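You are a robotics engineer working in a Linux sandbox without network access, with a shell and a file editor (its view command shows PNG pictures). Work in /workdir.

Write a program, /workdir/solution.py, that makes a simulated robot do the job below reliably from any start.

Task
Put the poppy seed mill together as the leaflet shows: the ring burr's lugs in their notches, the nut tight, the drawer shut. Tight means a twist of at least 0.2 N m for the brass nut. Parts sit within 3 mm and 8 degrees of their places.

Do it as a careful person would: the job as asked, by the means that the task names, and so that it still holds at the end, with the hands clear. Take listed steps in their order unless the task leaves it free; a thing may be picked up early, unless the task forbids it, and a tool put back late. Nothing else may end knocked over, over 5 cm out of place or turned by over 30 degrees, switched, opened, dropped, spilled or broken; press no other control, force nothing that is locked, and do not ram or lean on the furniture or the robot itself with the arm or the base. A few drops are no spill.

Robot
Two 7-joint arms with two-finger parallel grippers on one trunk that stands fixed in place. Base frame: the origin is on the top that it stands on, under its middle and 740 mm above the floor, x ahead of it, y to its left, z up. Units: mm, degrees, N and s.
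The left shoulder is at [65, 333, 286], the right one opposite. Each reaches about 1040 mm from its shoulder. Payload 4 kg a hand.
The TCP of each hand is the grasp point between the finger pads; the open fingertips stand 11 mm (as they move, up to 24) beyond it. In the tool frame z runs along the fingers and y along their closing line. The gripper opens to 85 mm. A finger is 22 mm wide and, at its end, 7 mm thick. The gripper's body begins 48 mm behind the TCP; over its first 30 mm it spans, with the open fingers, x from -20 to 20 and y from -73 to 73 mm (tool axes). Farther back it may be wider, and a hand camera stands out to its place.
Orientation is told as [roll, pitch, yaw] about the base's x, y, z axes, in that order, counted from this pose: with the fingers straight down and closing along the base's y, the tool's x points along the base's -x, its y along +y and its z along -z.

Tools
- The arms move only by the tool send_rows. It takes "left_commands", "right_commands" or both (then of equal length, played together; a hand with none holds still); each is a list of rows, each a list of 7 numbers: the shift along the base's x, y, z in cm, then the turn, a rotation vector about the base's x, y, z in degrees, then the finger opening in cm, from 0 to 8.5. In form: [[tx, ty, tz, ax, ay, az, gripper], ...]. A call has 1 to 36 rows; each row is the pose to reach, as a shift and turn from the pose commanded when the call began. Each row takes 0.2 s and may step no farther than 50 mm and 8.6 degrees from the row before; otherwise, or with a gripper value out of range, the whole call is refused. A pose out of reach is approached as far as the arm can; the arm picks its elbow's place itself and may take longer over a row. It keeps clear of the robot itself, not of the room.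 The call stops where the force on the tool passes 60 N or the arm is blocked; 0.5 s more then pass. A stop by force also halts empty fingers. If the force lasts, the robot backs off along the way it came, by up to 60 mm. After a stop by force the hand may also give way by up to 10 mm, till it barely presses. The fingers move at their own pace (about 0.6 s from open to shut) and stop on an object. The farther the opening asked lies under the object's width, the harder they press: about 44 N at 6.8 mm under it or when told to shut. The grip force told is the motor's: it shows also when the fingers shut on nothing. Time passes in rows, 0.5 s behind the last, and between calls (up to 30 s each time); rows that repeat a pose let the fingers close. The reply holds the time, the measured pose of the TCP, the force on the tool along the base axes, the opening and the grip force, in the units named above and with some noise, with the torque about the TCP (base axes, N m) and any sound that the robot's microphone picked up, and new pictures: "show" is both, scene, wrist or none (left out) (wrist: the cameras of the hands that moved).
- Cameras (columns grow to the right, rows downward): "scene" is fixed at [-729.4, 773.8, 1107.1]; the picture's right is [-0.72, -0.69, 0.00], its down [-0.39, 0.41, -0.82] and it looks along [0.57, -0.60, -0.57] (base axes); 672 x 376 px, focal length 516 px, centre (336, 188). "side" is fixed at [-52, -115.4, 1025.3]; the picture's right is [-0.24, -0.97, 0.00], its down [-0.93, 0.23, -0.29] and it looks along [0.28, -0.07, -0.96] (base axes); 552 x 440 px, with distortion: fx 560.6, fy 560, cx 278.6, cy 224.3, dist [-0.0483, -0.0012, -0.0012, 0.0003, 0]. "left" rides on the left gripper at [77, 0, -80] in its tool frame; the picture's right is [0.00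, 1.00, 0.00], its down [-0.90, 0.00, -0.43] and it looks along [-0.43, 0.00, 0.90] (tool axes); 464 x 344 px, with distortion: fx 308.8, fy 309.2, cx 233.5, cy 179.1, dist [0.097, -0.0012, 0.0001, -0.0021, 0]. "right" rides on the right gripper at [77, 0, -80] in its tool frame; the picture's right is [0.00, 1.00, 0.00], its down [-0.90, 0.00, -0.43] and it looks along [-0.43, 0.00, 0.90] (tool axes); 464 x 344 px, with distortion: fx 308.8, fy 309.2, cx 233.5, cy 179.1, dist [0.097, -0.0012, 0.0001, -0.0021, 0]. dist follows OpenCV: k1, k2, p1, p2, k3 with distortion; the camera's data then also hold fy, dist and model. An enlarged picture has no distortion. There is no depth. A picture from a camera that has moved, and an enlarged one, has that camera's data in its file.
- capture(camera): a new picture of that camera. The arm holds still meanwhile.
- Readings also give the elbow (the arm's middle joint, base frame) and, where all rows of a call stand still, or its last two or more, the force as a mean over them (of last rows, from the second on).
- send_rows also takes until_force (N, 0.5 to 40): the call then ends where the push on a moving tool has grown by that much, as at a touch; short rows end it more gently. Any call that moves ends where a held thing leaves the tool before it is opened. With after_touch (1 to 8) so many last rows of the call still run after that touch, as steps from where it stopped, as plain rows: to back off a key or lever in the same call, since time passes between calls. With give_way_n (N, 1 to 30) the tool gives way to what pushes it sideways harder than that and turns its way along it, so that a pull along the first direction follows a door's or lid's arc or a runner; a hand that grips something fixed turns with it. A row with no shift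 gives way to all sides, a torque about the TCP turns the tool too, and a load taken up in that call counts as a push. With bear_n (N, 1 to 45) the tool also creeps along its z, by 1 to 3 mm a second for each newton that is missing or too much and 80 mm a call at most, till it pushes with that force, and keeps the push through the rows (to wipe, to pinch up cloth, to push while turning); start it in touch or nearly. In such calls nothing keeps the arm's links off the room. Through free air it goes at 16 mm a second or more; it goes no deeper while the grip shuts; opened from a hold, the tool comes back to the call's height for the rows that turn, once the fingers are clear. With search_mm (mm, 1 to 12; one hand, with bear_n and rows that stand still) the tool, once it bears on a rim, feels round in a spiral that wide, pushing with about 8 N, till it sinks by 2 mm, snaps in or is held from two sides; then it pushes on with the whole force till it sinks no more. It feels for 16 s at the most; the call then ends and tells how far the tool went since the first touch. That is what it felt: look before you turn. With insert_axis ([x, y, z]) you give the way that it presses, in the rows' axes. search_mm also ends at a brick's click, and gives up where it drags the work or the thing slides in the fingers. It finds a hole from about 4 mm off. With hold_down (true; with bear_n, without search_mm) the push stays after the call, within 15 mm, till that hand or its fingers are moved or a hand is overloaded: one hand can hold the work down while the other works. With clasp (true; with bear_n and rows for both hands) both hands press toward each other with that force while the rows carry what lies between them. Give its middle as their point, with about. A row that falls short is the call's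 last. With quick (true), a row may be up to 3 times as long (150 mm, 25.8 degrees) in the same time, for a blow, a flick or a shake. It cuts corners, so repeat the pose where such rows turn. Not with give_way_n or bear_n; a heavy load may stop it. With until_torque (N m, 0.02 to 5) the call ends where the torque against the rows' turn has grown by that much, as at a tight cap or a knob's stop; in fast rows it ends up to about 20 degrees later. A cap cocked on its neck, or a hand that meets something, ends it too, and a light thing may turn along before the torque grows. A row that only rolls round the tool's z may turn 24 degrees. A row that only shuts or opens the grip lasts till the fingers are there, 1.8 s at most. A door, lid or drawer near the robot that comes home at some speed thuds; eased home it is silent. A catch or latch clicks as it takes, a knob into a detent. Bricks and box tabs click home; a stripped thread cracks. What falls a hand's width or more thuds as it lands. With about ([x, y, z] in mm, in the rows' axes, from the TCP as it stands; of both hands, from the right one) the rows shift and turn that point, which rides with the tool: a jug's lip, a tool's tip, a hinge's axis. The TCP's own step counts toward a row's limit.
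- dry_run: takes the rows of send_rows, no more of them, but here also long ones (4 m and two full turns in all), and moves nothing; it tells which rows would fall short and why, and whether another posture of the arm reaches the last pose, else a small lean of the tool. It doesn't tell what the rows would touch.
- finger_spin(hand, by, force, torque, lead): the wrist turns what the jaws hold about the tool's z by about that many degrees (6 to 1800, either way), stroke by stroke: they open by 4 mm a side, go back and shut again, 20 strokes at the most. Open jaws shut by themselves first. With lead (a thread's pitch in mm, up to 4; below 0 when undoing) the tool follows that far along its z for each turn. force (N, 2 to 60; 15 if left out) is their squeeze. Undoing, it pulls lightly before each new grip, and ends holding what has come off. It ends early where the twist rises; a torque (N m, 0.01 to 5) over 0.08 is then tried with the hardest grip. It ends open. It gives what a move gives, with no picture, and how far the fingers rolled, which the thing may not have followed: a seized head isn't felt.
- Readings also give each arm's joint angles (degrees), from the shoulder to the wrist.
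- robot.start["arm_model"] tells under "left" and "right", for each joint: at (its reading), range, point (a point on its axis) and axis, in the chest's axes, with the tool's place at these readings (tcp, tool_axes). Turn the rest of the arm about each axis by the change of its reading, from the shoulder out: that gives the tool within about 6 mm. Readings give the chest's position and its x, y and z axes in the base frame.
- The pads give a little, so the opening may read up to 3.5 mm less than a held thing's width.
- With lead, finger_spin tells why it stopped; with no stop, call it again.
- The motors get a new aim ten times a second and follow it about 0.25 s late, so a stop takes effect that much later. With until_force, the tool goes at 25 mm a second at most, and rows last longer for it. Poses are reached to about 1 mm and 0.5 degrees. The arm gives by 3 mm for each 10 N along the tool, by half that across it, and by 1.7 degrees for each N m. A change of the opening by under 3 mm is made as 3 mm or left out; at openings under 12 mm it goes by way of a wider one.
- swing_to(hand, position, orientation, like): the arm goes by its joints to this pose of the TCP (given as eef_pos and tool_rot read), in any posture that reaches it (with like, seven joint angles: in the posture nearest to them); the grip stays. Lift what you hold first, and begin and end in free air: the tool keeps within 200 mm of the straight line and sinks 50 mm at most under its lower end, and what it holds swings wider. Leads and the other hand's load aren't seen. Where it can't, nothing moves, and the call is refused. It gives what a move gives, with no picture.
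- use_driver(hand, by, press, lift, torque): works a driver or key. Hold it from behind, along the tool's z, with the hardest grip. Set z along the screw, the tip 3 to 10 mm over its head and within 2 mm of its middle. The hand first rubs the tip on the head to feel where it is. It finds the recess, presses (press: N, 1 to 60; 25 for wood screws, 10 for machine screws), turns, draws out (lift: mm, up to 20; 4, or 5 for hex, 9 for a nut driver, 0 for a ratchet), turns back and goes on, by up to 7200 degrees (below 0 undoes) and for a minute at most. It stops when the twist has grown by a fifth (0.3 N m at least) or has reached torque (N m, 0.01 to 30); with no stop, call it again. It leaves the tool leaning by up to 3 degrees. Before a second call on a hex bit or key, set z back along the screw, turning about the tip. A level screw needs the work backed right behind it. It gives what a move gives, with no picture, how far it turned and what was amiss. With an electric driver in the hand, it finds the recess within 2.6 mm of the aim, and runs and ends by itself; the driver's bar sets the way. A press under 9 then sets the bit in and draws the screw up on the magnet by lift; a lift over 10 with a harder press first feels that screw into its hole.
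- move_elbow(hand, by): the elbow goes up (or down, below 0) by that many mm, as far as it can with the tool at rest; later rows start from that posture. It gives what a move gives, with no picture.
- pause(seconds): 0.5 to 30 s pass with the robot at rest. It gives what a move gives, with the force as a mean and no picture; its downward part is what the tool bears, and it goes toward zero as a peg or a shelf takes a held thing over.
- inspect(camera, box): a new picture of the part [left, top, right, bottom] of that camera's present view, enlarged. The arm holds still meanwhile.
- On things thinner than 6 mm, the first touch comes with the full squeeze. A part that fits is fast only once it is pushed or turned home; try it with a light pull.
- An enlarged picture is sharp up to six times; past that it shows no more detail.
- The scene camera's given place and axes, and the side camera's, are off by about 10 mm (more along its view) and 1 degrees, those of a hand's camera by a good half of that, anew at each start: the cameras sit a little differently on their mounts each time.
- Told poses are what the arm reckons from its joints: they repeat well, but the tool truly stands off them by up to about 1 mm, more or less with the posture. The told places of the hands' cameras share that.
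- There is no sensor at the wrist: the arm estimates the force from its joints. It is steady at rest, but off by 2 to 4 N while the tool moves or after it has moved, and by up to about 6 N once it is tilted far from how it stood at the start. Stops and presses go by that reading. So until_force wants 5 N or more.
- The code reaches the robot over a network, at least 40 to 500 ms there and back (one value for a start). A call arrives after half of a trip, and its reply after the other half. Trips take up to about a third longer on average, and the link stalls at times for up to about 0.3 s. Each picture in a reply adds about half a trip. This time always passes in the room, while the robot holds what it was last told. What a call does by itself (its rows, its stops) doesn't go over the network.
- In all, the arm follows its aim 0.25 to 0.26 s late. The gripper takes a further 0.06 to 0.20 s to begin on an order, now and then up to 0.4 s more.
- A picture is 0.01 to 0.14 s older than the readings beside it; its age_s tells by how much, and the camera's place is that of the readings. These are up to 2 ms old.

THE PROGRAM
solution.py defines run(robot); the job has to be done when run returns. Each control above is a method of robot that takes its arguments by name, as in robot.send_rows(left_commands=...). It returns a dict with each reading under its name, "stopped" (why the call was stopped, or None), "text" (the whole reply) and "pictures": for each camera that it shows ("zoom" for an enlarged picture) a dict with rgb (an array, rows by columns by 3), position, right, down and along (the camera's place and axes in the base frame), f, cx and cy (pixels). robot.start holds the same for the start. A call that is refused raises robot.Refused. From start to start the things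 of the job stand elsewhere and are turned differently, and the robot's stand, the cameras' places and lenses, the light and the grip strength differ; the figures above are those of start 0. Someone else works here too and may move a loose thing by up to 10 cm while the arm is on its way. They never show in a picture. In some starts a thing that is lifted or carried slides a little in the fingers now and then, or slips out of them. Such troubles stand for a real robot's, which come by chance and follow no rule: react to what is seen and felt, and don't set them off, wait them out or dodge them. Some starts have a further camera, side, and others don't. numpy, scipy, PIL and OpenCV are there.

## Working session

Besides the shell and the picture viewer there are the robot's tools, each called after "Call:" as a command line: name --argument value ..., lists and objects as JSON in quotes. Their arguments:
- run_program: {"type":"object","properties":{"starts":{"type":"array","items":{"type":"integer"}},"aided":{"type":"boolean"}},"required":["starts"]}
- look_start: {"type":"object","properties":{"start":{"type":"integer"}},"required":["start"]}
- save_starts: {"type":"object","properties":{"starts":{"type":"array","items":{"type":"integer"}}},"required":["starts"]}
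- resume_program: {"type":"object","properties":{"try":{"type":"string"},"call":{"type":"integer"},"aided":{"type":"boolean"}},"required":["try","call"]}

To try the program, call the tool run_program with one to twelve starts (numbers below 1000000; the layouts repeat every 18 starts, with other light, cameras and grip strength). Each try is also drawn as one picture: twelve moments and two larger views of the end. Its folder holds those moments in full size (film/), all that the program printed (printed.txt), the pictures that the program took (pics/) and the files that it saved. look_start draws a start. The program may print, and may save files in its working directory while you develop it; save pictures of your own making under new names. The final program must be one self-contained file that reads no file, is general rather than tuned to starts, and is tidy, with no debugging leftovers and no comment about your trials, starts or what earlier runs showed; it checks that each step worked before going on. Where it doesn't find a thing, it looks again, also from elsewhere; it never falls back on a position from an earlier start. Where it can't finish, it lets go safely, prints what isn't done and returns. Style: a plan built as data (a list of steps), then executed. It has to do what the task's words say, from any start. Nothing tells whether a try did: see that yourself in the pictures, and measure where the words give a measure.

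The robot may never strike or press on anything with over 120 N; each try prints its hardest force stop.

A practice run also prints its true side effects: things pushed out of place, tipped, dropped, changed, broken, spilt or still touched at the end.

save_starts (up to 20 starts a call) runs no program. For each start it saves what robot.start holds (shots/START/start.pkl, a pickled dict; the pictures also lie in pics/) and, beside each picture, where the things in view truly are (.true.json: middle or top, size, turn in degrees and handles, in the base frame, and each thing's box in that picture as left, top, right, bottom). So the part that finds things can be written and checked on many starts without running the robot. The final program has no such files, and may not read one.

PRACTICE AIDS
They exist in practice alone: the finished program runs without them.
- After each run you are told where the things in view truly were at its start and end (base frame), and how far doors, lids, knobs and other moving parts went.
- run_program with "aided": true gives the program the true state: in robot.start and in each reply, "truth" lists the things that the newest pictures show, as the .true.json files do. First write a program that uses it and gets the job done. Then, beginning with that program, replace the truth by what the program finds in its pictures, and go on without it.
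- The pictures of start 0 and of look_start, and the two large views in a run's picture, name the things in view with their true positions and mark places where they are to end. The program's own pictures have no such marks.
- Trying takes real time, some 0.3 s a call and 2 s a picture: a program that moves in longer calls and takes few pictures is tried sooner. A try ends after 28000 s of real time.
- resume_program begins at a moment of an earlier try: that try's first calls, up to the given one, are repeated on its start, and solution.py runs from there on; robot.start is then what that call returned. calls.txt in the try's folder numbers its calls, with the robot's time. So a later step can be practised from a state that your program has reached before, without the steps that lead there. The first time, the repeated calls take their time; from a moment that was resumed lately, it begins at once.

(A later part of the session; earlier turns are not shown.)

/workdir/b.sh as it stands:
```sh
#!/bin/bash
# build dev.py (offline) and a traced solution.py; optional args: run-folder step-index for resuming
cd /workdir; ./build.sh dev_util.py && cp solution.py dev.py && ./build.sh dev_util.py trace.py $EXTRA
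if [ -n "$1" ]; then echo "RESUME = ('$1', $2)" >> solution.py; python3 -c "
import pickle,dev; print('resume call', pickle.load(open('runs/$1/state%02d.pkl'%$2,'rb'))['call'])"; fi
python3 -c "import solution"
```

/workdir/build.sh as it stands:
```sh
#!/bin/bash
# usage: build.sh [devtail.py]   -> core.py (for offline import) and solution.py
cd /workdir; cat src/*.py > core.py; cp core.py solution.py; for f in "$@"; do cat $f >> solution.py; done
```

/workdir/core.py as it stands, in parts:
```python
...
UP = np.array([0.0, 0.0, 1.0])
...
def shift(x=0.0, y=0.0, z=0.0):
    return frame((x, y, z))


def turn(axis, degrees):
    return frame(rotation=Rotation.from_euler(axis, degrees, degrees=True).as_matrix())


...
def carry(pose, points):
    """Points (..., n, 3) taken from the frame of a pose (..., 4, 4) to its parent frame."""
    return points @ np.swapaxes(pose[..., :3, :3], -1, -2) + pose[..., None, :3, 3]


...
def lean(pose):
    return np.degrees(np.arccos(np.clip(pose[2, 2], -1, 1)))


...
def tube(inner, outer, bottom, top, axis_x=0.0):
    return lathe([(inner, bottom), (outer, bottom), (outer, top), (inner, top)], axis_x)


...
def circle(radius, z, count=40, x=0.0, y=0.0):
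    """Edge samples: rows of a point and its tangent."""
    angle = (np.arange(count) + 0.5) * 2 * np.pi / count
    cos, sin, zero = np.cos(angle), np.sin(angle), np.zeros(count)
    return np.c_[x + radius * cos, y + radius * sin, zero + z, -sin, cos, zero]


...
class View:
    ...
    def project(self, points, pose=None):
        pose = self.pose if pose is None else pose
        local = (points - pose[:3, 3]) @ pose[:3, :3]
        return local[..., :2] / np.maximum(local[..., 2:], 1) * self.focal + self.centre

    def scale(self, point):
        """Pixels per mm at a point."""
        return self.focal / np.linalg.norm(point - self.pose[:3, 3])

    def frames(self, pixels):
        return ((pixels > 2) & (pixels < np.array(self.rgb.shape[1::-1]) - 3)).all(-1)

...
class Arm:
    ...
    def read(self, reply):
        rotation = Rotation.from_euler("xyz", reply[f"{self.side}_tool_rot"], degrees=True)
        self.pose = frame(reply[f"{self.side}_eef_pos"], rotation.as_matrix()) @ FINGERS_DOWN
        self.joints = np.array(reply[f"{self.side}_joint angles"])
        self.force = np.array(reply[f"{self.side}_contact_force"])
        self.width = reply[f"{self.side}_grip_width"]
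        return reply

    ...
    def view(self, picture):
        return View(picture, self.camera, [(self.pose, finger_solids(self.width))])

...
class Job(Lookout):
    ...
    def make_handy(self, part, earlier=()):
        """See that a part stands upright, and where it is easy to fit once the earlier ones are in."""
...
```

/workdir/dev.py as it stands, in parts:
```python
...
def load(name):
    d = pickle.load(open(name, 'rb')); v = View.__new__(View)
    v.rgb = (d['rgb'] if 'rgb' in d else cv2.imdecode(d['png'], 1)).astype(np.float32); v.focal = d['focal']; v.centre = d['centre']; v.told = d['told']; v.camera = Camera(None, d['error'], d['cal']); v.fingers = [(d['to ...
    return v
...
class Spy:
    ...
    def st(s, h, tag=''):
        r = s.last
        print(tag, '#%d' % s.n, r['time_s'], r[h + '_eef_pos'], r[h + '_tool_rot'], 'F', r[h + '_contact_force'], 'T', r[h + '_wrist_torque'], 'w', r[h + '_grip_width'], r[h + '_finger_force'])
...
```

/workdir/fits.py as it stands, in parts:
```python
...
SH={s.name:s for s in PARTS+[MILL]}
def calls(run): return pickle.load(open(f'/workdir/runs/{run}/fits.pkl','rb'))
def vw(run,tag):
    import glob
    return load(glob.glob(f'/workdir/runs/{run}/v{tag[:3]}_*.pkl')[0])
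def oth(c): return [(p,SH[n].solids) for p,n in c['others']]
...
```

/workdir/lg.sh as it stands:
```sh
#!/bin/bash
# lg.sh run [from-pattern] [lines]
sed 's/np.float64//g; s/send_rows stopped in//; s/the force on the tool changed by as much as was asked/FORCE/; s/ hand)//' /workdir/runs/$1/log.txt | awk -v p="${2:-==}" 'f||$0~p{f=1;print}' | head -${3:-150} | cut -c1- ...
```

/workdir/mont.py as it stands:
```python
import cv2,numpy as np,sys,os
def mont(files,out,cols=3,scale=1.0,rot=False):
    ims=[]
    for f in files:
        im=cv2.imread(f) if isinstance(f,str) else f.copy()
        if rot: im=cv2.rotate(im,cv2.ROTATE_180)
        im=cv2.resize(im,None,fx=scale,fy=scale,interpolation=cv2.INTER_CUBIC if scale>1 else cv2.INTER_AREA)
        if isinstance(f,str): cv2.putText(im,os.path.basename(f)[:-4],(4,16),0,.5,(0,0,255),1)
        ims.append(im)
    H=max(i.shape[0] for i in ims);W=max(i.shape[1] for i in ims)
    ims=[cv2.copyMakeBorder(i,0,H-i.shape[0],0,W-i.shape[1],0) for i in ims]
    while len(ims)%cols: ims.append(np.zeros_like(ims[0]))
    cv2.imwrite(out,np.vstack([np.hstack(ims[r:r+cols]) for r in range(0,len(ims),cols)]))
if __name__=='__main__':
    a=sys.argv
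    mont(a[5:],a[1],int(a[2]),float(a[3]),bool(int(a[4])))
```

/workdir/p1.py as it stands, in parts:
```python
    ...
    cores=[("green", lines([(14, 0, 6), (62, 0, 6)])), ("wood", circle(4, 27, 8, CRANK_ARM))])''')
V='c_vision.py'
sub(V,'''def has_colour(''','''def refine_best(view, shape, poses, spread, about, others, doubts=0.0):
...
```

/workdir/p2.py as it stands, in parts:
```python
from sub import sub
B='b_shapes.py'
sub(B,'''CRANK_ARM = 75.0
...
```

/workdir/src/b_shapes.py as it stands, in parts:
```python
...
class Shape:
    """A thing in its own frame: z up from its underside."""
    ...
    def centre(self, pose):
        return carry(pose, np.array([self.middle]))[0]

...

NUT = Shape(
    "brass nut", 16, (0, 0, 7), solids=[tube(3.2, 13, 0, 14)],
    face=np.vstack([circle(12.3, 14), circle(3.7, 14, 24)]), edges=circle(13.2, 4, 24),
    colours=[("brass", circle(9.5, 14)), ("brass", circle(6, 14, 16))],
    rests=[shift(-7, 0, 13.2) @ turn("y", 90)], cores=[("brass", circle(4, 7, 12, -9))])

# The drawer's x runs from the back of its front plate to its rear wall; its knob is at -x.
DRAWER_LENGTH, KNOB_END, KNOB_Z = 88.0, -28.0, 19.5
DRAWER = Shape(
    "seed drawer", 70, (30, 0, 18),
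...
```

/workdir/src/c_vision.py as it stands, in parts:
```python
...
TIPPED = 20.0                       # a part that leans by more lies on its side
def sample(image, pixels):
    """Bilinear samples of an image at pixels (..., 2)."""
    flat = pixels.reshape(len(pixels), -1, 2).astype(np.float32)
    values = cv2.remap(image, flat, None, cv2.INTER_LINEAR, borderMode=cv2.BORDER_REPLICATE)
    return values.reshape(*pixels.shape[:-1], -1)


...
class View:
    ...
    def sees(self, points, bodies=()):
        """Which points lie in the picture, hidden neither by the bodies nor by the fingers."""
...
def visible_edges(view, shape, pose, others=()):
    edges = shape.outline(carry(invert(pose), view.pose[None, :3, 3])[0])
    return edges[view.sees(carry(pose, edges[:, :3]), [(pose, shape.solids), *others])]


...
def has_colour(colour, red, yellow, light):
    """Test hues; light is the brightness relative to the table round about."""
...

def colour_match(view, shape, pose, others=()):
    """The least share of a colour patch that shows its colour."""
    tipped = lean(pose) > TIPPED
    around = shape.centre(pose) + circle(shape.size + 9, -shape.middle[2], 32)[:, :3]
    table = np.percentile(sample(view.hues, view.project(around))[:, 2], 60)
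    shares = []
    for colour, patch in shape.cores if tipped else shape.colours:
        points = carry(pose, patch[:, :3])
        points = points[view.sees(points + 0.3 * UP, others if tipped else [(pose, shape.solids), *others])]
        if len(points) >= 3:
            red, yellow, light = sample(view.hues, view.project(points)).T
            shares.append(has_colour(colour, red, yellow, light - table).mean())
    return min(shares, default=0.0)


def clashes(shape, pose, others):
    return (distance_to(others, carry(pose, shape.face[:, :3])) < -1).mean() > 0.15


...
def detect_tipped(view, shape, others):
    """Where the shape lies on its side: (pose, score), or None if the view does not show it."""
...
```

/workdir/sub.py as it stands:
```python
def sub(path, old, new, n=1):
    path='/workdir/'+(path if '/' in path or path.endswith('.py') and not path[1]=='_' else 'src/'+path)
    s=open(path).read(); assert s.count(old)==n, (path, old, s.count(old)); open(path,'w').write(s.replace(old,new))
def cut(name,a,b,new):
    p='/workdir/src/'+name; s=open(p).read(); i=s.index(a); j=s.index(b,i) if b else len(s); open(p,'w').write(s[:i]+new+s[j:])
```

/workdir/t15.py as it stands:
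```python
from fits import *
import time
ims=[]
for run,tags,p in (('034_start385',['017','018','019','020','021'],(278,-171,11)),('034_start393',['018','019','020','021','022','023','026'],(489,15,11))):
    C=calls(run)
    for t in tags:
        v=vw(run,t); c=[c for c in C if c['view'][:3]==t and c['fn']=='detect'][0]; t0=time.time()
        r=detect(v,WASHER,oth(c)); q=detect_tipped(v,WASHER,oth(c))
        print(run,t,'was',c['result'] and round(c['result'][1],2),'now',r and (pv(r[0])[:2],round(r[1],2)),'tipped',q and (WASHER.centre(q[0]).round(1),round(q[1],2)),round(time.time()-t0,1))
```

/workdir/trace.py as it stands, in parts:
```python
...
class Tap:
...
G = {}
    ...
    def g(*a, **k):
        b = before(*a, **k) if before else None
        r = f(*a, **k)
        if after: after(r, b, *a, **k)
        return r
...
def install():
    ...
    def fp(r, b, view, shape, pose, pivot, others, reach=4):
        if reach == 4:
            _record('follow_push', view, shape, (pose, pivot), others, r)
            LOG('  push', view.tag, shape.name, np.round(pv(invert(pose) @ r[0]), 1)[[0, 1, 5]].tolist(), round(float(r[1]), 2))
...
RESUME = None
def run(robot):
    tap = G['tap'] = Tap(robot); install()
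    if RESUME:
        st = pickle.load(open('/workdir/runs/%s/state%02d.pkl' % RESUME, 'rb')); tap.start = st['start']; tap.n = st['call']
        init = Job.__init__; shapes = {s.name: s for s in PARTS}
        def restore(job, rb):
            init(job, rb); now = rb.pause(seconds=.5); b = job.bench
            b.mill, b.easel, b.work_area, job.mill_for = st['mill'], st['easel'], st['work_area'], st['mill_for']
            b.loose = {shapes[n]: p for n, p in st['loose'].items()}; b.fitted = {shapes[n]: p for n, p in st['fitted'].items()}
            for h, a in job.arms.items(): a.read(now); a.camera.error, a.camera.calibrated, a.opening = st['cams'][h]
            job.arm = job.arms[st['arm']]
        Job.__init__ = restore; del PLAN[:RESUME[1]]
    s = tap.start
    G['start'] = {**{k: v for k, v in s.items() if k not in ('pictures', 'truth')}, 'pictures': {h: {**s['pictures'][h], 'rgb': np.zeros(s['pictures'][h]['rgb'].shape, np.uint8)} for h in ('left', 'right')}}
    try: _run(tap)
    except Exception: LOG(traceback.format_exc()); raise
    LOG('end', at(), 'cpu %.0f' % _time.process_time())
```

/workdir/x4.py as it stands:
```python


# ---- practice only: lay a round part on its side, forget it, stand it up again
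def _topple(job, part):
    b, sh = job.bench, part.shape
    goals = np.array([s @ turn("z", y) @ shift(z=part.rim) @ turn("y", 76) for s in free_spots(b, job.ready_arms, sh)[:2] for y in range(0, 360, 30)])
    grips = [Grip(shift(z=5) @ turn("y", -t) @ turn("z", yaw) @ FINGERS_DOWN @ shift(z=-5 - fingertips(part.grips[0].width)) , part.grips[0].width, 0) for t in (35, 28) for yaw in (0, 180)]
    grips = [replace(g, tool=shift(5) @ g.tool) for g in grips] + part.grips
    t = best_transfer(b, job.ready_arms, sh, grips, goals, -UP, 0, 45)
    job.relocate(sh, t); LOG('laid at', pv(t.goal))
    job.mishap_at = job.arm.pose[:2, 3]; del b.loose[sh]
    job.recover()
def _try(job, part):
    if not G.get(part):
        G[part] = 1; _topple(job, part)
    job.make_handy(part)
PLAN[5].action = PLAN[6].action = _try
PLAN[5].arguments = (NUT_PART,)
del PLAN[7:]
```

```bash
cd /workdir && ./lg.sh 037_start385 '==' 200 | grep -v 'None' | head -70; python3 fits.py 037_start385 4 0.35 004 006 007 008 009 010 011 012
```

```text
== #48 t156 put the thrust washer on the shaft cpu 1
take #48 t156 brass nut left cost 0.3 lean 35
  detect 000_l crank ([240.1, -248.6, -0.0, -108.7], 0.88)
  detect 000_l brass nut ([143.5, -209.3, 0.0, 0.0], 0.82)
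  detect 000_l thrust washer ([223.9, -204.5, -0.0, 0.0], 0.9)
  detect 001_l brass nut ([142.6, -209.9, -0.0, 0.0], 0.91)
  push 002_l brass nut [-0.4, -0.5, 0.0] 0.91
  slide 003_l brass nut [-0.4, 0.0, -0.0, -0.0, 0.0, 0.0] 0.9 w 26.7
  taken #61 t178 w 26.7 43.4 in hand [-0.2, -0.3, -0.3, 0.0, 0.4, -0.0]
    #63  row 10 (left: FORCE
  feel #63 t186 left [-0.3, 0.2, -4.7] part [-140.1, 29.4, 13.7, -0.3, 75.9, 179.7] F [0.3, -3.6, 1.3]
set down #65 t188 1
laid at [280.0, -115.0, 13.0, 0.0, 76.0, 180.0]
  push 004_l brass nut [-0.0, -3.7, -0.0] 0.57
  push 004_l brass nut [-0.0, 0.1, 0.0] 0.48
  push 004_l brass nut [0.0, -1.3, 0.0] 0.09
  push 004_l brass nut [-0.0, 0.6, -0.0] 0.06
  push 004_l brass nut [0.0, -1.8, -0.0] 0.47
  push 004_l brass nut [-0.0, -4.9, 0.0] 0.43
  push 004_l brass nut [0.0, 2.4, 0.0] 0.13
  push 004_l brass nut [-0.0, -0.2, 0.0] 0.2
  tipped 004_l brass nut ([365.2, 73.4, 13.2, 169.9, 90.0, 0.0], 0.47)
  detect 005_l brass nut ([273.9, 226.9, 0.0, 0.0], 0.34)
  push 005_l brass nut [0.0, -1.5, -0.0] 0.66
  push 005_l brass nut [-0.0, -3.2, -0.0] 0.59
  push 005_l brass nut [-0.0, 3.7, 0.0] 0.66
  push 005_l brass nut [-0.0, 2.1, 0.0] 0.53
  push 005_l brass nut [-0.0, 2.5, 0.0] 0.56
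  push 005_l brass nut [-0.0, -2.2, -0.0] 0.56
  push 005_l brass nut [-0.0, 0.2, -0.0] 0.54
  push 005_l brass nut [-0.0, 4.6, 0.0] 0.67
  tipped 005_l brass nut ([365.6, 75.8, 13.2, -169.3, 90.0, 0.0], 0.57)
  push 006_l brass nut [0.0, 1.0, -0.0] 0.62
  push 006_l brass nut [-0.0, 1.2, -0.0] 0.68
  push 006_l brass nut [0.0, -0.6, -0.0] 0.69
  tipped 006_l brass nut ([384.8, 40.2, 13.2, 110.5, 90.0, 0.0], 0.5)
  detect 007_l brass nut ([726.6, -199.1, 0.0, 0.0], 0.38)
  push 007_l brass nut [0.0, -2.3, 0.0] 0.58
  tipped 007_l brass nut ([628.0, -176.6, 13.2, 17.8, 90.0, 0.0], 0.34)
  detect 009_l brass nut ([273.5, 227.4, -0.0, 0.0], 0.38)
  push 009_l brass nut [-0.0, 3.5, 0.0] 0.71
  push 009_l brass nut [0.0, -3.2, -0.0] 0.47
  push 009_l brass nut [-0.0, -5.4, -0.0] 0.62
  push 009_l brass nut [0.0, 2.1, 0.0] 0.51
  push 009_l brass nut [-0.0, -0.2, 0.0] 0.54
  push 009_l brass nut [0.0, 0.3, 0.0] 0.51
  push 009_l brass nut [0.0, 2.1, 0.0] 0.61
  tipped 009_l brass nut ([393.7, 38.6, 13.2, 101.0, 90.0, 0.0], 0.54)
  push 010_l brass nut [-0.0, -1.6, 0.0] 0.19
  push 010_l brass nut [-0.0, 0.3, 0.0] 0.3
  push 010_l brass nut [0.0, 4.6, -0.0] 0.65
  push 010_l brass nut [0.0, -2.1, -0.0] 0.58
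  tipped 010_l brass nut ([560.0, -218.2, 13.2, 13.1, 90.0, 0.0], 0.65)
  push 011_l brass nut [0.0, -1.4, -0.0] 0.73
  push 011_l brass nut [0.0, -3.8, -0.0] 0.77
  push 011_l brass nut [0.0, -1.3, -0.0] 0.0
  tipped 011_l brass nut ([396.2, 36.6, 13.2, 77.8, 90.0, 0.0], 0.73)
take #109 t271 brass nut left cost 6.9 lean 90
  detect 012_l brass funnel ([392.6, 66.3, -0.1, 0.0], 0.91)
  push 013_l brass nut [0.0, -5.6, 0.0] 0.51
!! #114 t286 put the thrust washer on the shaft: the brass nut is gone from its place
  push 014_l brass nut [0.0, 2.1, 0.0] 0.35
  push 014_l brass nut [-0.0, -3.1, -0.0] 0.76
  push 014_l brass nut [0.0, -1.1, 0.0] 0.74
  push 016_l brass nut [-0.0, 4.7, -0.0] 0.59
  push 016_l brass nut [-0.0, -0.4, -0.0] 0.67
  push 016_l brass nut [-0.0, 2.5, 0.0] 0.68
  tipped 016_l brass nut ([387.1, 38.7, 13.2, 101.9, 90.0, 0.0], 0.56)
  detect 017_l brass nut ([727.7, -198.0, 0.0, 0.0], 0.41)
  push 017_l brass nut [0.0, -3.3, 0.0] 0.57
```

View /workdir/v/a.png

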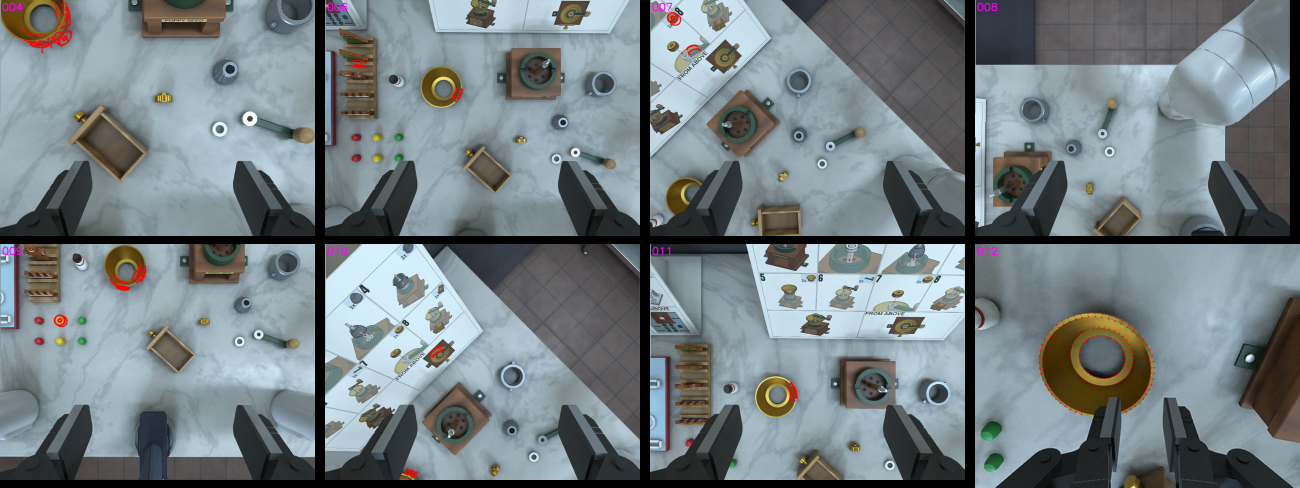

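```bash
cd /workdir && cat > t14.py <<'E'
from fits import *
ims=[]
run='037_start385'; p=(270,-118,14)
import glob
L=[]
for f in sorted(glob.glob(f'runs/{run}/v*.pkl'))[4:]:
    v=load(f); u=v.project(np.array([p],float)); 
    if v.frames(u)[0]: L.append((v.scale(np.array(p,float)),f))
L.sort(reverse=True)
for s,f in L[:6]+[(0,f'runs/{run}/v001_l.pkl'),(0,f'runs/{run}/v003_l.pkl')]:
        v=load(f); q=np.array(p if s else (142,-210,7 if '001' in f else 37),float); u=v.project(q[None])[0].astype(int); s=v.scale(q); print(f,round(s,1))
        im=np.clip(v.rgb,0,255).astype(np.uint8)[:,:,::-1]
        im=cv2.copyMakeBorder(im,400,400,400,400,cv2.BORDER_CONSTANT); r=int(22*s); u=np.clip(u+400,r,np.array(im.shape[1::-1])-r)
        ims.append(cv2.resize(im[u[1]-r:u[1]+r,u[0]-r:u[0]+r],(300,300),interpolation=cv2.INTER_CUBIC))
mont(ims,'v/a.png',4,1)
E
python3 t14.py
```

```text
runs/037_start385/v004_l.pkl 1.9
runs/037_start385/v086_r.pkl 1.8
runs/037_start385/v111_r.pkl 1.7
runs/037_start385/v014_l.pkl 1.6
runs/037_start385/v108_r.pkl 1.2
runs/037_start385/v083_r.pkl 1.2
runs/037_start385/v001_l.pkl 4.5
runs/037_start385/v003_l.pkl 6.0
```

View /workdir/v/a.png

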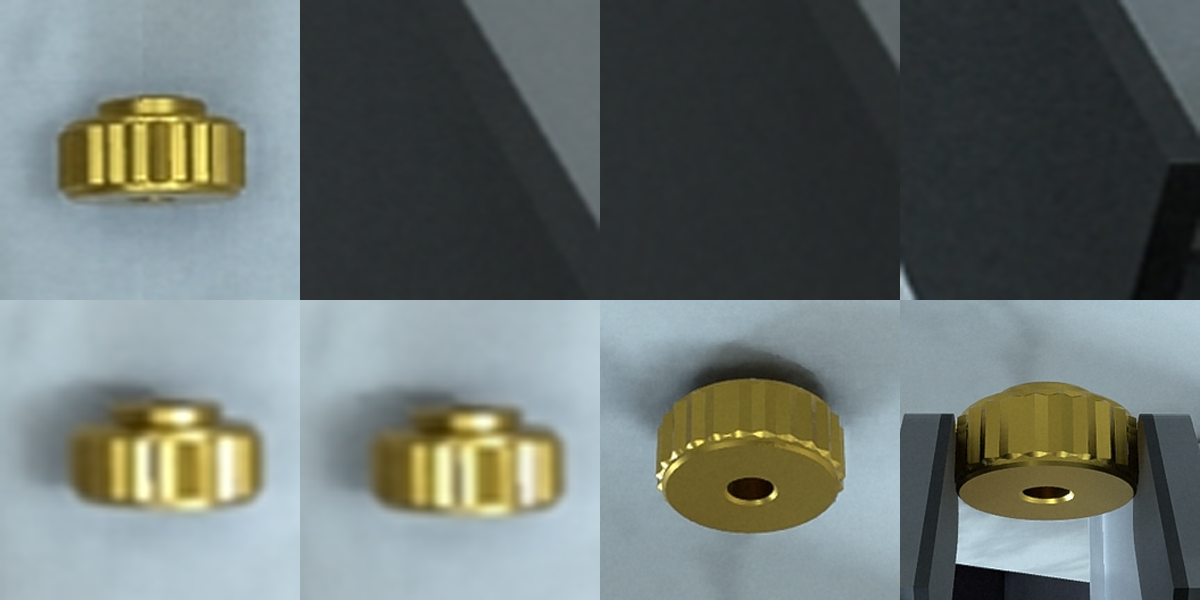

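```bash
cd /workdir && python3 - <<'E'
from sub import sub,cut
cut('b_shapes.py','NUT = Shape(','# The drawer\'s x runs','''NUT = Shape(
    "brass nut", 16, (0, 0, 7), solids=[tube(3.2, 13, 3, 14), tube(3.2, 7.8, 0, 3)],
    face=np.vstack([circle(12.3, 14), circle(3.7, 14, 24)]),
    edges=np.vstack([circle(13.2, 3.5, 24), circle(7.8, 0, 24)]),
    colours=[("brass", circle(9.5, 14)), ("brass", circle(6, 14, 16))],
    flanks=[((13.5, 3), (13.5, 14), 0), ((7.9, 0), (7.9, 3), 0)],
    rests=[shift(-7, 0, 13.3) @ turn("y", 90)], cores=[("brass", circle(4, 8, 12, -9))])

''')
cut('c_vision.py','def colour_match','def clashes','''def colour_match(view, shape, pose, others=()):
    """The least share of a colour patch that shows its colour. A lying part has to end in time, too."""
    tipped = lean(pose) > TIPPED
    around = sample(view.hues, view.project(
        shape.centre(pose) + circle(shape.size + 9, -shape.middle[2], 32)[:, :3]))
    table, shares = [0, 0, np.percentile(around[:, 2], 60)], []
    for colour, patch in shape.cores if tipped else shape.colours:
        points = carry(pose, patch[:, :3])
        points = points[view.sees(points + 0.3 * UP, others if tipped else [(pose, shape.solids), *others])]
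        if len(points) >= 3:
            shares.append(has_colour(colour, *(sample(view.hues, view.project(points)) - table).T).mean())
        if tipped:
            shares.append(1.3 - 1.5 * has_colour(colour, *(around - table).T).mean())
    return min(shares, default=0.0)


''')
E
./b.sh; cat > t21.py <<'E'
from fits import *
import time,sys
run='037_start385'; C=calls(run); p=np.array([270,-118,14.])
for c in [c for c in C if c['fn']=='detect_tipped'][int(sys.argv[1])::2][:12]:
    v=vw(run,c['view']); t0=time.time(); q=detect_tipped(v,NUT,oth(c))
    print(c['view'],'seen' if v.sees(p[None])[0] else '-','was',c['result'] and round(c['result'][1],2),'now',q and (NUT.centre(q[0]).round(1),q[0][:2,2].round(1),round(q[1],2)),round(time.time()-t0,1),flush=True)
E
(python3 t21.py 0 > o1.txt & python3 t21.py 1 > o2.txt; wait); cat o1.txt o2.txt | sort
```

```text
004_l seen was 0.47 now (array([ 270.6, -117.3,   13.3]), array([-1., -0.]), np.float64(0.73)) 3.1
005_l seen was 0.57 now (array([ 270.9, -117.5,   13.3]), array([-1., -0.]), np.float64(0.71)) 4.4
006_l seen was 0.5 now (array([ 271.1, -118.5,   13.3]), array([-1., -0.]), np.float64(0.66)) 5.0
007_l seen was 0.34 now (array([ 270.7, -118. ,   13.3]), array([-1., -0.]), np.float64(0.61)) 9.1
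008_l seen was None now (array([252.7, -25.9,  13.3]), array([ 0.9, -0.4]), np.float64(0.98)) 5.1
009_l seen was 0.54 now (array([ 271. , -117.5,   13.3]), array([-1., -0.]), np.float64(0.63)) 4.6
010_l seen was 0.65 now (array([ 270.2, -118.7,   13.3]), array([-1., -0.]), np.float64(0.61)) 8.5
011_l seen was 0.73 now (array([ 270.5, -119. ,   13.3]), array([-1., -0.]), np.float64(0.61)) 4.7
014_l - was None now None 2.4
015_l seen was None now (array([ 270.6, -114.8,   13.3]), array([-1., -0.]), np.float64(0.6)) 5.1
016_l seen was 0.56 now (array([ 271. , -117.8,   13.3]), array([-1., -0.]), np.float64(0.64)) 4.8
017_l seen was 0.5 now (array([ 270.6, -117.5,   13.3]), array([-1., -0.]), np.float64(0.63)) 8.2
018_l seen was None now (array([251.5, -25.8,  13.3]), array([ 0.9, -0.4]), np.float64(0.69)) 4.9
019_l seen was 0.51 now (array([ 271.3, -118.1,   13.3]), array([-1., -0.]), np.float64(0.62)) 4.9
020_l seen was 0.59 now (array([ 269.7, -118.3,   13.3]), array([-1., -0.]), np.float64(0.63)) 8.7
021_l seen was 0.64 now (array([ 270.3, -118.2,   13.3]), array([-1., -0.]), np.float64(0.61)) 4.0
022_l seen was 0.64 now (array([ 270.2, -117.5,   13.3]), array([-1., -0.]), np.float64(0.59)) 3.9
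023_r seen was None now (array([ 269.5, -118.6,   13.3]), array([-1. , -0.1]), np.float64(0.67)) 4.3
024_r seen was 0.43 now (array([ 271.3, -109. ,   13.3]), array([-1. ,  0.2]), np.float64(0.67)) 4.1
025_r seen was 0.68 now (array([ 267.5, -119.2,   13.3]), array([-1., -0.]), np.float64(0.61)) 4.0
026_r - was 0.6 now (array([ 427.2, -302.4,   13.3]), array([1., 0.]), np.float64(0.83)) 4.4
027_r - was 0.95 now (array([227.3, 224.8,  13.3]), array([-0.3, -1. ]), np.float64(0.48)) 4.1
030_r - was None now None 2.1
031_r - was None now (array([357.6,  74.7,  13.3]), array([ 1. , -0.3]), np.float64(0.48)) 7.2
```

```bash
cd /workdir && python3 - <<'E'
from sub import sub,cut
sub('c_vision.py','''            shares.append(has_colour(colour, *(sample(view.hues, view.project(points)) - table).T).mean())
        if tipped:
            shares.append(1.3 - 1.5 * has_colour(colour, *(around - table).T).mean())
''','''            shares.append(has_colour(colour, *(sample(view.hues, view.project(points)) - table).T).mean())
            if tipped:
                shares.append(1.3 - 1.5 * has_colour(colour, *(around - table).T).mean())
''')
s=open('t21.py').read().replace("round(q[1],2))","round(q[1],2),round(colour_match(v,NUT,q[0],oth(c)),2))"); open('t21.py','w').write(s)
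E
./b.sh; (python3 t21.py 0 > o1.txt & python3 t21.py 1 > o2.txt; wait); cat o1.txt o2.txt | sort | sed 's/np.float64//g; s/array//g'; python3 t15.py| sed 's/np.float64//g; s/array//g'; python3 - <<'E'
from fits import *
C=calls('037_start385'); c=[c for c in C if c['fn']=='detect_tipped'][0]; v=vw('037_start385',c['view']); q=detect_tipped(v,NUT,oth(c))
u=v.project(NUT.centre(q[0])[None])[0].astype(int); im=np.clip(v.rgb,0,255).astype(np.uint8)[:,:,::-1]
im=cv2.resize(im[u[1]-40:u[1]+40,u[0]-40:u[0]+40],None,fx=8,fy=8,interpolation=cv2.INTER_CUBIC)
for a,b in (v.project(carry(q[0],visible_edges(v,NUT,q[0])[:,:3]))-u+40.5)*8: cv2.circle(im,(int(a),int(b)),2,(0,0,255),-1)
cv2.imwrite('v/a.png',im)
E
```

```text
004_l seen was 0.47 now (([ 270.6, -117.3,   13.3]), ([-1., -0.]), (0.73), (1.0)) 2.7
005_l seen was 0.57 now (([ 270.9, -117.5,   13.3]), ([-1., -0.]), (0.71), (1.0)) 5.2
006_l seen was 0.5 now (([ 271.1, -118.5,   13.3]), ([-1., -0.]), (0.66), (1.0)) 5.3
007_l seen was 0.34 now (([ 270.7, -118. ,   13.3]), ([-1., -0.]), (0.61), (1.0)) 9.0
008_l seen was None now (([ 272.1, -117.3,   13.3]), ([-1., -0.]), (0.64), (1.0)) 4.4
009_l seen was 0.54 now (([ 271. , -117.5,   13.3]), ([-1., -0.]), (0.63), (1.0)) 3.9
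010_l seen was 0.65 now (([ 270.2, -118.7,   13.3]), ([-1., -0.]), (0.61), (1.0)) 9.5
011_l seen was 0.73 now (([ 270.5, -119. ,   13.3]), ([-1., -0.]), (0.61), (1.0)) 5.7
014_l - was None now None 2.3
015_l seen was None now (([ 270.6, -114.8,   13.3]), ([-1., -0.]), (0.6), (1.0)) 5.0
016_l seen was 0.56 now (([ 271. , -117.8,   13.3]), ([-1., -0.]), (0.64), (1.0)) 5.3
017_l seen was 0.5 now (([ 270.6, -117.5,   13.3]), ([-1., -0.]), (0.63), (1.0)) 9.3
018_l seen was None now (([ 271. , -117.2,   13.3]), ([-1. , -0.1]), (0.63), (1.0)) 4.3
019_l seen was 0.51 now (([ 271.3, -118.1,   13.3]), ([-1., -0.]), (0.62), (1.0)) 4.0
020_l seen was 0.59 now (([ 269.7, -118.3,   13.3]), ([-1., -0.]), (0.63), (1.0)) 8.2
021_l seen was 0.64 now (([ 270.3, -118.2,   13.3]), ([-1., -0.]), (0.61), (1.0)) 5.9
022_l seen was 0.64 now (([ 270.2, -117.5,   13.3]), ([-1., -0.]), (0.59), (1.0)) 4.9
023_r seen was None now (([ 269.5, -118.6,   13.3]), ([-1. , -0.1]), (0.67), (1.0)) 5.5
024_r seen was 0.43 now (([ 271.3, -109. ,   13.3]), ([-1. ,  0.2]), (0.67), (1.0)) 4.8
025_r seen was 0.68 now (([ 267.5, -119.2,   13.3]), ([-1., -0.]), (0.61), (1.0)) 5.3
026_r - was 0.6 now (([ 555.9, -210.3,   13.3]), ([ 0.9, -0.4]), (0.6), (1.0)) 5.5
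027_r - was 0.95 now (([227.3, 224.8,  13.3]), ([-0.3, -1. ]), (0.48), (1.0)) 4.0
030_r - was None now None 1.8
031_r - was None now (([357.6,  74.7,  13.3]), ([ 1. , -0.3]), (0.48), (0.74)) 6.9
034_start385 017 was None now None tipped (([ 277.4, -171.2,   11.5]), (0.77)) 3.0
034_start385 018 was None now None tipped (([ 277.4, -171.3,   11.5]), (0.84)) 5.5
034_start385 019 was None now None tipped (([ 277.8, -170.7,   11.5]), (0.82)) 4.6
034_start385 020 was 0.67 now None tipped (([ 277.6, -170.7,   11.5]), (0.77)) 8.0
034_start385 021 was 0.71 now None tipped (([ 278. , -170.7,   11.5]), (0.77)) 4.8
034_start393 018 was None now None tipped (([488.7,  14.3,  11.5]), (0.75)) 2.8
034_start393 019 was None now None tipped (([489.3,  14. ,  11.5]), (0.71)) 5.4
034_start393 020 was None now None tipped (([489.1,  14.2,  11.5]), (0.73)) 5.8
034_start393 021 was None now None tipped (([488.6,  14.2,  11.5]), (0.71)) 9.6
034_start393 022 was 0.65 now None tipped None 5.6
034_start393 023 was None now None tipped None 5.6
034_start393 026 was 0.57 now None tipped (([488.9,  14. ,  11.5]), (0.77)) 6.4
```

View /workdir/v/a.png

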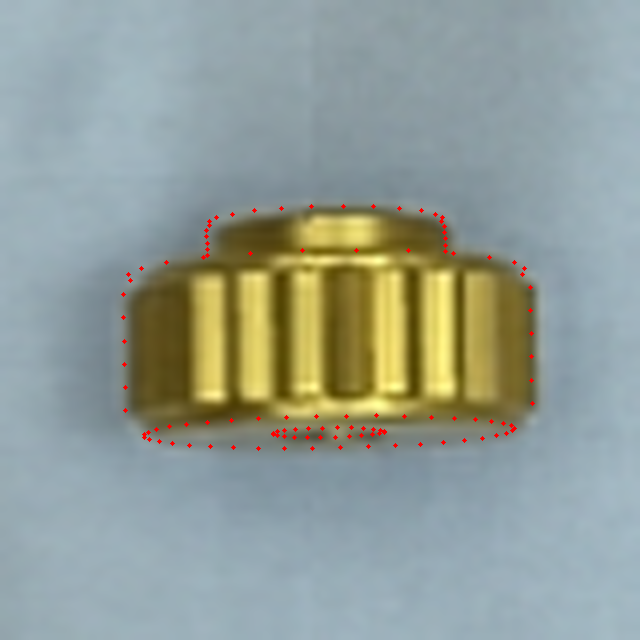

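```bash
cd /workdir && cat > t22.py <<'E'
from fits import *
import glob,sys,collections
name=sys.argv[1]; sh=SH[name]; st=collections.defaultdict(list)
for d in sorted(glob.glob('runs/034_*/fits.pkl')+glob.glob('runs/031_*/fits.pkl')):
    run=d.split('/')[1]
    if run[-3:] in ('385','393'): continue
    C=[c for c in calls(run) if c['shape']==name and c['result'] and c['result'][1]>.5]
    last=max([i for i,c in enumerate(C) if c['fn']=='detect'],default=-1)
    for i,c in enumerate(C):
        if c['fn']=='detect' and i not in (0,last) or c['fn']=='detect_tipped': continue
        v=vw(run,c['view']); r=globals()[c['fn']](v,sh,*c['args'],oth(c))
        if not r: print('LOST',run,c['view'],c['result'][1]); continue
        dp=np.linalg.norm((r[0]-c['result'][0])[:3,3]); st[c['fn']].append((dp,r[1]-c['result'][1],r[1]))
        if dp>.6 or r[1]<c['result'][1]-.15: print(run,c['view'],c['fn'],((r[0]-c['result'][0])[:3,3]).round(1),round(c['result'][1],2),round(r[1],2))
for k,x in st.items(): x=np.array(x); print(name,k,len(x),'dp',np.percentile(x[:,0],[50,90,100]),'ds',np.percentile(x[:,1],[0,10,50,90]),'min',x[:,2].min().round(2))
E
(python3 t22.py 'brass nut' > o1.txt & python3 t22.py 'thrust washer' > o2.txt; wait); cat o1.txt o2.txt; sed -i 's/if reach == 4:/if reach == 4 and not G.get("tip"):/; s/    _wrap(g, .detect_tipped., dt)/    _wrap(g, "detect_tipped", lambda *a: (G.pop("tip"), dt(*a)), lambda *a: G.update(tip=1))/' trace.py; sed -i 's/^del PLAN\[7:\]/del PLAN[7:]\nPLAN[5].tries = PLAN[6].tries = 3/' x4.py; sed -i 's/^def run(robot):/import warnings; warnings.simplefilter("ignore")\ndef run(robot):/' trace.py; EXTRA=x4.py ./b.sh 034_start385 5
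```

```text
031_start372 063_l find_along [-0.   0.4  0.6] 0.83 0.83
031_start372 064_l find_along [ 0.1 -0.4 -0.6] 0.81 0.8
031_start374 065_l find_along [-0.1  0.4  0.6] 0.86 0.86
031_start377 089_l find_along [-0.1  0.4  0.6] 0.86 0.84
031_start377 090_l find_along [0.1 0.5 0.6] 0.82 0.82
031_start378 059_l find_along [ 0.  -0.4 -0.6] 0.82 0.82
031_start379 067_r find_along [-0.2 -0.1  0.6] 0.76 0.74
brass nut detect 43 dp [0.06 0.15 0.25] ds [-0.01 -0.    0.    0.01] min 0.67
brass nut follow_push 23 dp [0.05 0.13 0.19] ds [-0.01 -0.01  0.    0.01] min 0.7
brass nut follow_slide 64 dp [0.02 0.06 0.12] ds [-0.01 -0.01 -0.    0.01] min 0.81
brass nut find_along 40 dp [0.16 0.69 0.79] ds [-0.04 -0.03 -0.01  0.01] min 0.72
031_start375 031_l find_along [-0.1  0.4  0.7] 0.88 0.87
031_start378 019_l find_along [-0.   0.4  0.7] 0.84 0.83
031_start380 020_l find_along [-0.1  0.4  0.7] 0.89 0.86
031_start383 023_l find_along [-0.3  0.4  0.9] 0.82 0.8
034_start388 020_l find_along [-0.1  0.4  0.6] 0.81 0.79
034_start390 019_l find_along [-0.2  0.8  1.4] 0.8 0.8
034_start392 024_l find_along [-0.1  0.4  0.7] 0.9 0.89
034_start395 019_l find_along [-0.   0.5  0.9] 0.83 0.82
thrust washer detect 44 dp [0.02 0.07 0.22] ds [-0.07 -0.03  0.    0.  ] min 0.72
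thrust washer follow_push 23 dp [0.   0.02 0.03] ds [-0.  0.  0.  0.] min 0.71
thrust washer follow_slide 73 dp [0.   0.   0.05] ds [-0.01  0.    0.    0.  ] min 0.55
thrust washer find_along 22 dp [0.12 0.97 1.64] ds [-0.04 -0.03 -0.02  0.  ] min 0.79
resume call 47
```

Call:
resume_program --try "034_start385" --call 47

```text
start 385: the program ran to its end; ended at 246 s after 47 calls; force stops 0; side effects: none; picture: runs/038_start385/film.png
truly, at the start (base frame, mm): thrust washer middle [223.0, -205.0, 4.0], turned -66.0 degrees; cone burr middle [311.0, -215.0, 13.0], turned -96.0 degrees; ring burr middle [401.0, -306.0, 17.0], turned -49.0 degrees; brass funnel middle [392.0, 66.0, 20.0], turned -69.0 degrees; crank middle [227.0, -286.0, 21.0], turned -109.0 degrees; seed drawer middle [207.0, -33.0, 19.0], turned 138.0 degrees; brass nut middle [142.0, -211.0, 7.0], turned -143.0 degrees; leaflet middle [625.0, -125.0, 133.0], turned -91.0 degrees; sugar snowman middle [410.0, 175.0, 24.0], turned -90.0 degrees; gingerbread tree middle [460.0, 265.0, 50.0], turned -90.0 degrees; gingerbread tree middle [502.0, 265.0, 50.0], turned -90.0 degrees; gingerbread man middle [418.0, 265.0, 44.0], turned -90.0 degrees
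truly, at the end (base frame, mm): thrust washer middle [223.0, -205.0, 4.0], turned -66.0 degrees; cone burr middle [320.0, -232.0, 13.0], turned -90.0 degrees; ring burr middle [401.0, -306.0, 17.0], turned -49.0 degrees; brass funnel middle [392.0, 66.0, 20.0], turned -69.0 degrees; crank middle [227.0, -286.0, 21.0], turned -109.0 degrees; seed drawer middle [207.0, -33.0, 19.0], turned 138.0 degrees; brass nut middle [179.0, -178.0, 7.0], turned -146.0 degrees; gingerbread wall middle [414.0, 705.0, 40.0], turned -90.0 degrees; gingerbread roof middle [265.0, 672.0, 10.0], turned -90.0 degrees; iced cake board middle [370.0, 465.0, 11.0], turned -90.0 degrees; biscuit rack middle [435.0, 705.0, 10.0], turned -90.0 degrees
#62 t182 put the thrust washer on the shaft: the left arm was stopped: stopped in row 6 (left hand): the held thing left the tool; the commanded pose is now the measured one
#83 t222 put the cone burr on the shaft: the fingers shut on something else than the cone burr
#91 t231 The mill is put together.
```

```bash
cd /workdir && python3 - <<'E'
s=open('x4.py').read()
s=s.replace("""    grips = [replace(g, tool=shift(5) @ g.tool) for g in grips] + part.grips
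""","""    grips = part.grips
""").replace("""        G[part] = 1; _topple(job, part)
""","""        job.make_handy(part); _topple(job, part); G[part] = 1
""").replace("tries = 3","tries = 4")
open('x4.py','w').write(s)
E
EXTRA=x4.py ./b.sh 034_start385 5
```

```text
resume call 47
```

Call:
resume_program --try "034_start385" --call 47

```text
start 385: the program ran to its end; ended at 1232 s after 462 calls; force stops 0; side effects: none; picture: runs/039_start385/film.png
truly, at the start (base frame, mm): thrust washer middle [223.0, -205.0, 4.0], turned -66.0 degrees; cone burr middle [311.0, -215.0, 13.0], turned -96.0 degrees; ring burr middle [401.0, -306.0, 17.0], turned -49.0 degrees; brass funnel middle [392.0, 66.0, 20.0], turned -69.0 degrees; crank middle [227.0, -286.0, 21.0], turned -109.0 degrees; seed drawer middle [207.0, -33.0, 19.0], turned 138.0 degrees; brass nut middle [142.0, -211.0, 7.0], turned -143.0 degrees; leaflet middle [625.0, -125.0, 133.0], turned -91.0 degrees; sugar snowman middle [410.0, 175.0, 24.0], turned -90.0 degrees; gingerbread tree middle [460.0, 265.0, 50.0], turned -90.0 degrees; gingerbread tree middle [502.0, 265.0, 50.0], turned -90.0 degrees; gingerbread man middle [418.0, 265.0, 44.0], turned -90.0 degrees
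truly, at the end (base frame, mm): thrust washer middle [223.0, -205.0, 4.0], turned -66.0 degrees; cone burr middle [286.0, -175.0, 16.0], turned 113.0 degrees; ring burr middle [401.0, -306.0, 17.0], turned -49.0 degrees; brass funnel middle [392.0, 66.0, 20.0], turned -69.0 degrees; crank middle [227.0, -286.0, 21.0], turned -109.0 degrees; seed drawer middle [207.0, -33.0, 19.0], turned 138.0 degrees; brass nut middle [277.0, -109.0, 7.0], turned -24.0 degrees; gingerbread wall middle [414.0, 705.0, 40.0], turned -90.0 degrees; gingerbread roof middle [265.0, 672.0, 10.0], turned -90.0 degrees; iced cake board middle [370.0, 465.0, 11.0], turned -90.0 degrees; biscuit rack middle [435.0, 705.0, 10.0], turned -90.0 degrees
#255 t621 put the cone burr on the shaft: the cone burr is gone from its place
#365 t891 put the cone burr on the shaft: the cone burr is gone from its place
#477 t1153 put the cone burr on the shaft: the cone burr is gone from its place
#506 t1218 put the cone burr on the shaft: the cone burr is gone from its place
#508 t1226 Not done: put the cone burr on the shaft.
```

```bash
cd /workdir && ./lg.sh 039_start385 '==' 200 | grep -v 'None' | head -62; cat > t14.py <<'E'
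from fits import *
ims=[]
run='039_start385'; p=np.array((286,-175,16.))
import glob
L=[]
for f in sorted(glob.glob(f'runs/{run}/v*.pkl'))[19:]:
    v=load(f)
    if v.sees(p[None])[0]: L.append((v.scale(p),f))
L.sort(reverse=True)
for s,f in L[:8]:
        v=load(f); u=v.project(p[None])[0].astype(int); print(f,round(s,1))
        im=np.clip(v.rgb,0,255).astype(np.uint8)[:,:,::-1]
        im=cv2.copyMakeBorder(im,400,400,400,400,cv2.BORDER_CONSTANT); r=int(32*s); u=np.clip(u+400,r,np.array(im.shape[1::-1])-r)
        ims.append(cv2.resize(im[u[1]-r:u[1]+r,u[0]-r:u[0]+r],(300,300),interpolation=cv2.INTER_CUBIC))
mont(ims,'v/a.png',4,1)
E
python3 t14.py
```

```text
== #48 t156 put the thrust washer on the shaft cpu 1
take #48 t156 brass nut left cost 5.5 lean 25
  detect 000_l crank ([240.3, -248.8, -0.0, -108.4], 0.76)
  detect 000_l brass nut ([142.2, -209.8, -0.0, 0.0], 0.96)
  detect 000_l thrust washer ([223.8, -204.8, -0.0, 0.0], 0.91)
  detect 001_l brass nut ([142.0, -209.8, -0.0, 0.0], 0.97)
  push 002_l brass nut [0.2, -0.2, 0.0] 0.95
  slide 003_l brass nut [0.2, -0.2, 0.0, 0.1, 0.0, -0.1] 0.96 w 26.7
  taken #61 t180 w 26.7 43.5 in hand [0.4, -0.3, 0.4, -0.2, -0.2, 0.1]
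    #63  row 10 (left: FORCE
  feel #63 t189 left [0.2, -0.7, -4.8] part [-140.5, 30.2, 13.7, -0.3, 75.9, 59.8] F [-1.8, -1.8, 4.3]
set down #65 t191 1
laid at [280.0, -115.0, 13.0, -0.0, 76.0, 60.0]
  detect 004_l brass nut ([287.9, -101.9, -0.0, 0.0], 0.35)
  tipped 004_l brass nut ([282.5, -109.2, 13.3, -59.9, 90.0, 0.0], 0.64)
  tipped 005_l brass nut ([282.0, -109.9, 13.3, -59.8, 90.0, 0.0], 0.66)
  tipped 006_l brass nut ([282.9, -109.3, 13.3, -60.0, 90.0, 0.0], 0.59)
  detect 007_l brass nut ([728.1, -197.6, -0.0, 0.0], 0.37)
  tipped 007_l brass nut ([282.6, -109.4, 13.3, -61.2, 90.0, 0.0], 0.6)
  tipped 008_l brass nut ([283.4, -107.8, 13.3, -58.9, 90.0, 0.0], 0.62)
  detect 009_l brass nut ([273.1, 227.4, -0.0, 0.0], 0.41)
  tipped 009_l brass nut ([283.1, -109.5, 13.3, -58.4, 90.0, 0.0], 0.75)
take #101 t262 brass nut left cost 0.1 lean 69
  detect 010_l seed drawer ([227.2, -9.7, -0.0, -132.0], 0.71)
  detect 010_l crank ([240.3, -249.0, 0.0, -108.5], 0.73)
  detect 010_l thrust washer ([223.9, -204.4, -0.0, 0.0], 0.84)
  push 011_l brass nut [0.0, 0.3, 0.0] 0.93
  push 012_l brass nut [0.0, -1.6, 0.0] 0.88
  slide 013_l brass nut [0.1, 0.1, 0.0, 0.0, -0.0, 0.1] 0.91 w 26.1
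  taken #114 t291 w 26.1 43.6 in hand [-0.4, -1.3, -0.4, -4.4, 0.1, -0.0]
    #116  row 10 (left: FORCE
  feel #116 t299 left [0.1, -0.0, -3.2] part [-140.5, 29.6, 8.8, -0.0, 48.1, -60.3] F [0.5, -0.6, 1.6]
set down #118 t302 1
  detect 014_l brass nut ([276.7, -108.7, 0.0, 0.0], 0.96)
== #126 t311 put the cone burr on the shaft cpu 58
take #126 t311 cone burr left cost 3.3 lean 12
  detect 015_l ring burr ([401.1, -305.4, 0.0, 142.6], 0.61)
  detect 015_l cone burr ([311.8, -214.4, -0.0, 0.0], 0.73)
  detect 015_l thrust washer ([223.2, -205.7, 0.0, 0.0], 0.91)
  detect 015_l brass nut ([276.5, -109.7, -0.0, 0.0], 0.8)
  detect 016_l cone burr ([311.1, -214.9, -0.0, 0.0], 0.88)
  push 017_l cone burr [0.7, 0.2, 0.0] 0.83
  slide 018_l cone burr [-0.2, -0.2, -0.0, -0.0, -0.0, -0.0] 0.83 w 38.4
  taken #140 t350 w 38.4 43.5 in hand [0.7, -0.2, 0.4, 0.1, -0.0, 0.0]
  feel #143 t374 left [-0.5, -0.1, -3.2] part [-109.9, -30.4, 18.7, 1.5, 76.7, -178.6] F [1.7, -1.5, 6.9]
set down #145 t377 1
laid at [310.0, -175.0, 19.2, 0.0, 76.0, 180.0]
  tipped 019_l cone burr ([283.5, -167.2, 21.2, -180.0, 64.2, 125.3], 0.5)
  tipped 020_l cone burr ([283.3, -167.3, 21.2, 180.0, 64.2, 124.8], 0.63)
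  tipped 021_l cone burr ([399.8, -296.4, 21.2, -180.0, 64.2, -79.3], 0.53)
  detect 022_l cone burr ([226.8, -206.8, 0.0, 0.0], 0.53)
  tipped 022_l cone burr ([287.4, -182.6, 21.2, -180.0, 64.2, -105.7], 0.61)
  tipped 023_l cone burr ([283.0, -169.1, 21.2, 180.0, 64.2, 123.6], 0.5)
  tipped 024_l cone burr ([284.6, -167.0, 21.2, 180.0, 64.2, 116.3], 0.52)
  detect 025_l cone burr ([231.7, -207.7, 0.0, 0.0], 0.48)
  tipped 025_l cone burr ([758.4, -273.0, 21.2, 180.0, 64.2, -2.8], 0.49)
  tipped 026_l cone burr ([644.0, 36.2, 21.2, 180.0, 64.2, -1.9], 0.57)
  tipped 027_l cone burr ([285.0, -166.0, 21.2, 180.0, 64.2, 115.3], 0.64)
  tipped 028_r cone burr ([279.3, -176.9, 21.2, 180.0, 64.2, 160.2], 0.52)
  tipped 029_r cone burr ([288.9, -170.2, 21.2, 180.0, 64.2, 97.0], 0.68)
  tipped 030_r cone burr ([297.5, -174.6, 21.2, 180.0, 64.2, 2.2], 0.54)
  detect 031_r cone burr ([245.7, -255.1, -0.0, 0.0], 0.45)
runs/039_start385/v081_r.pkl 3.8
runs/039_start385/v060_l.pkl 3.7
runs/039_start385/v087_r.pkl 3.7
runs/039_start385/v039_l.pkl 3.7
runs/039_start385/v082_r.pkl 2.0
runs/039_start385/v040_l.pkl 1.9
runs/039_start385/v019_l.pkl 1.9
runs/039_start385/v061_l.pkl 1.9
```

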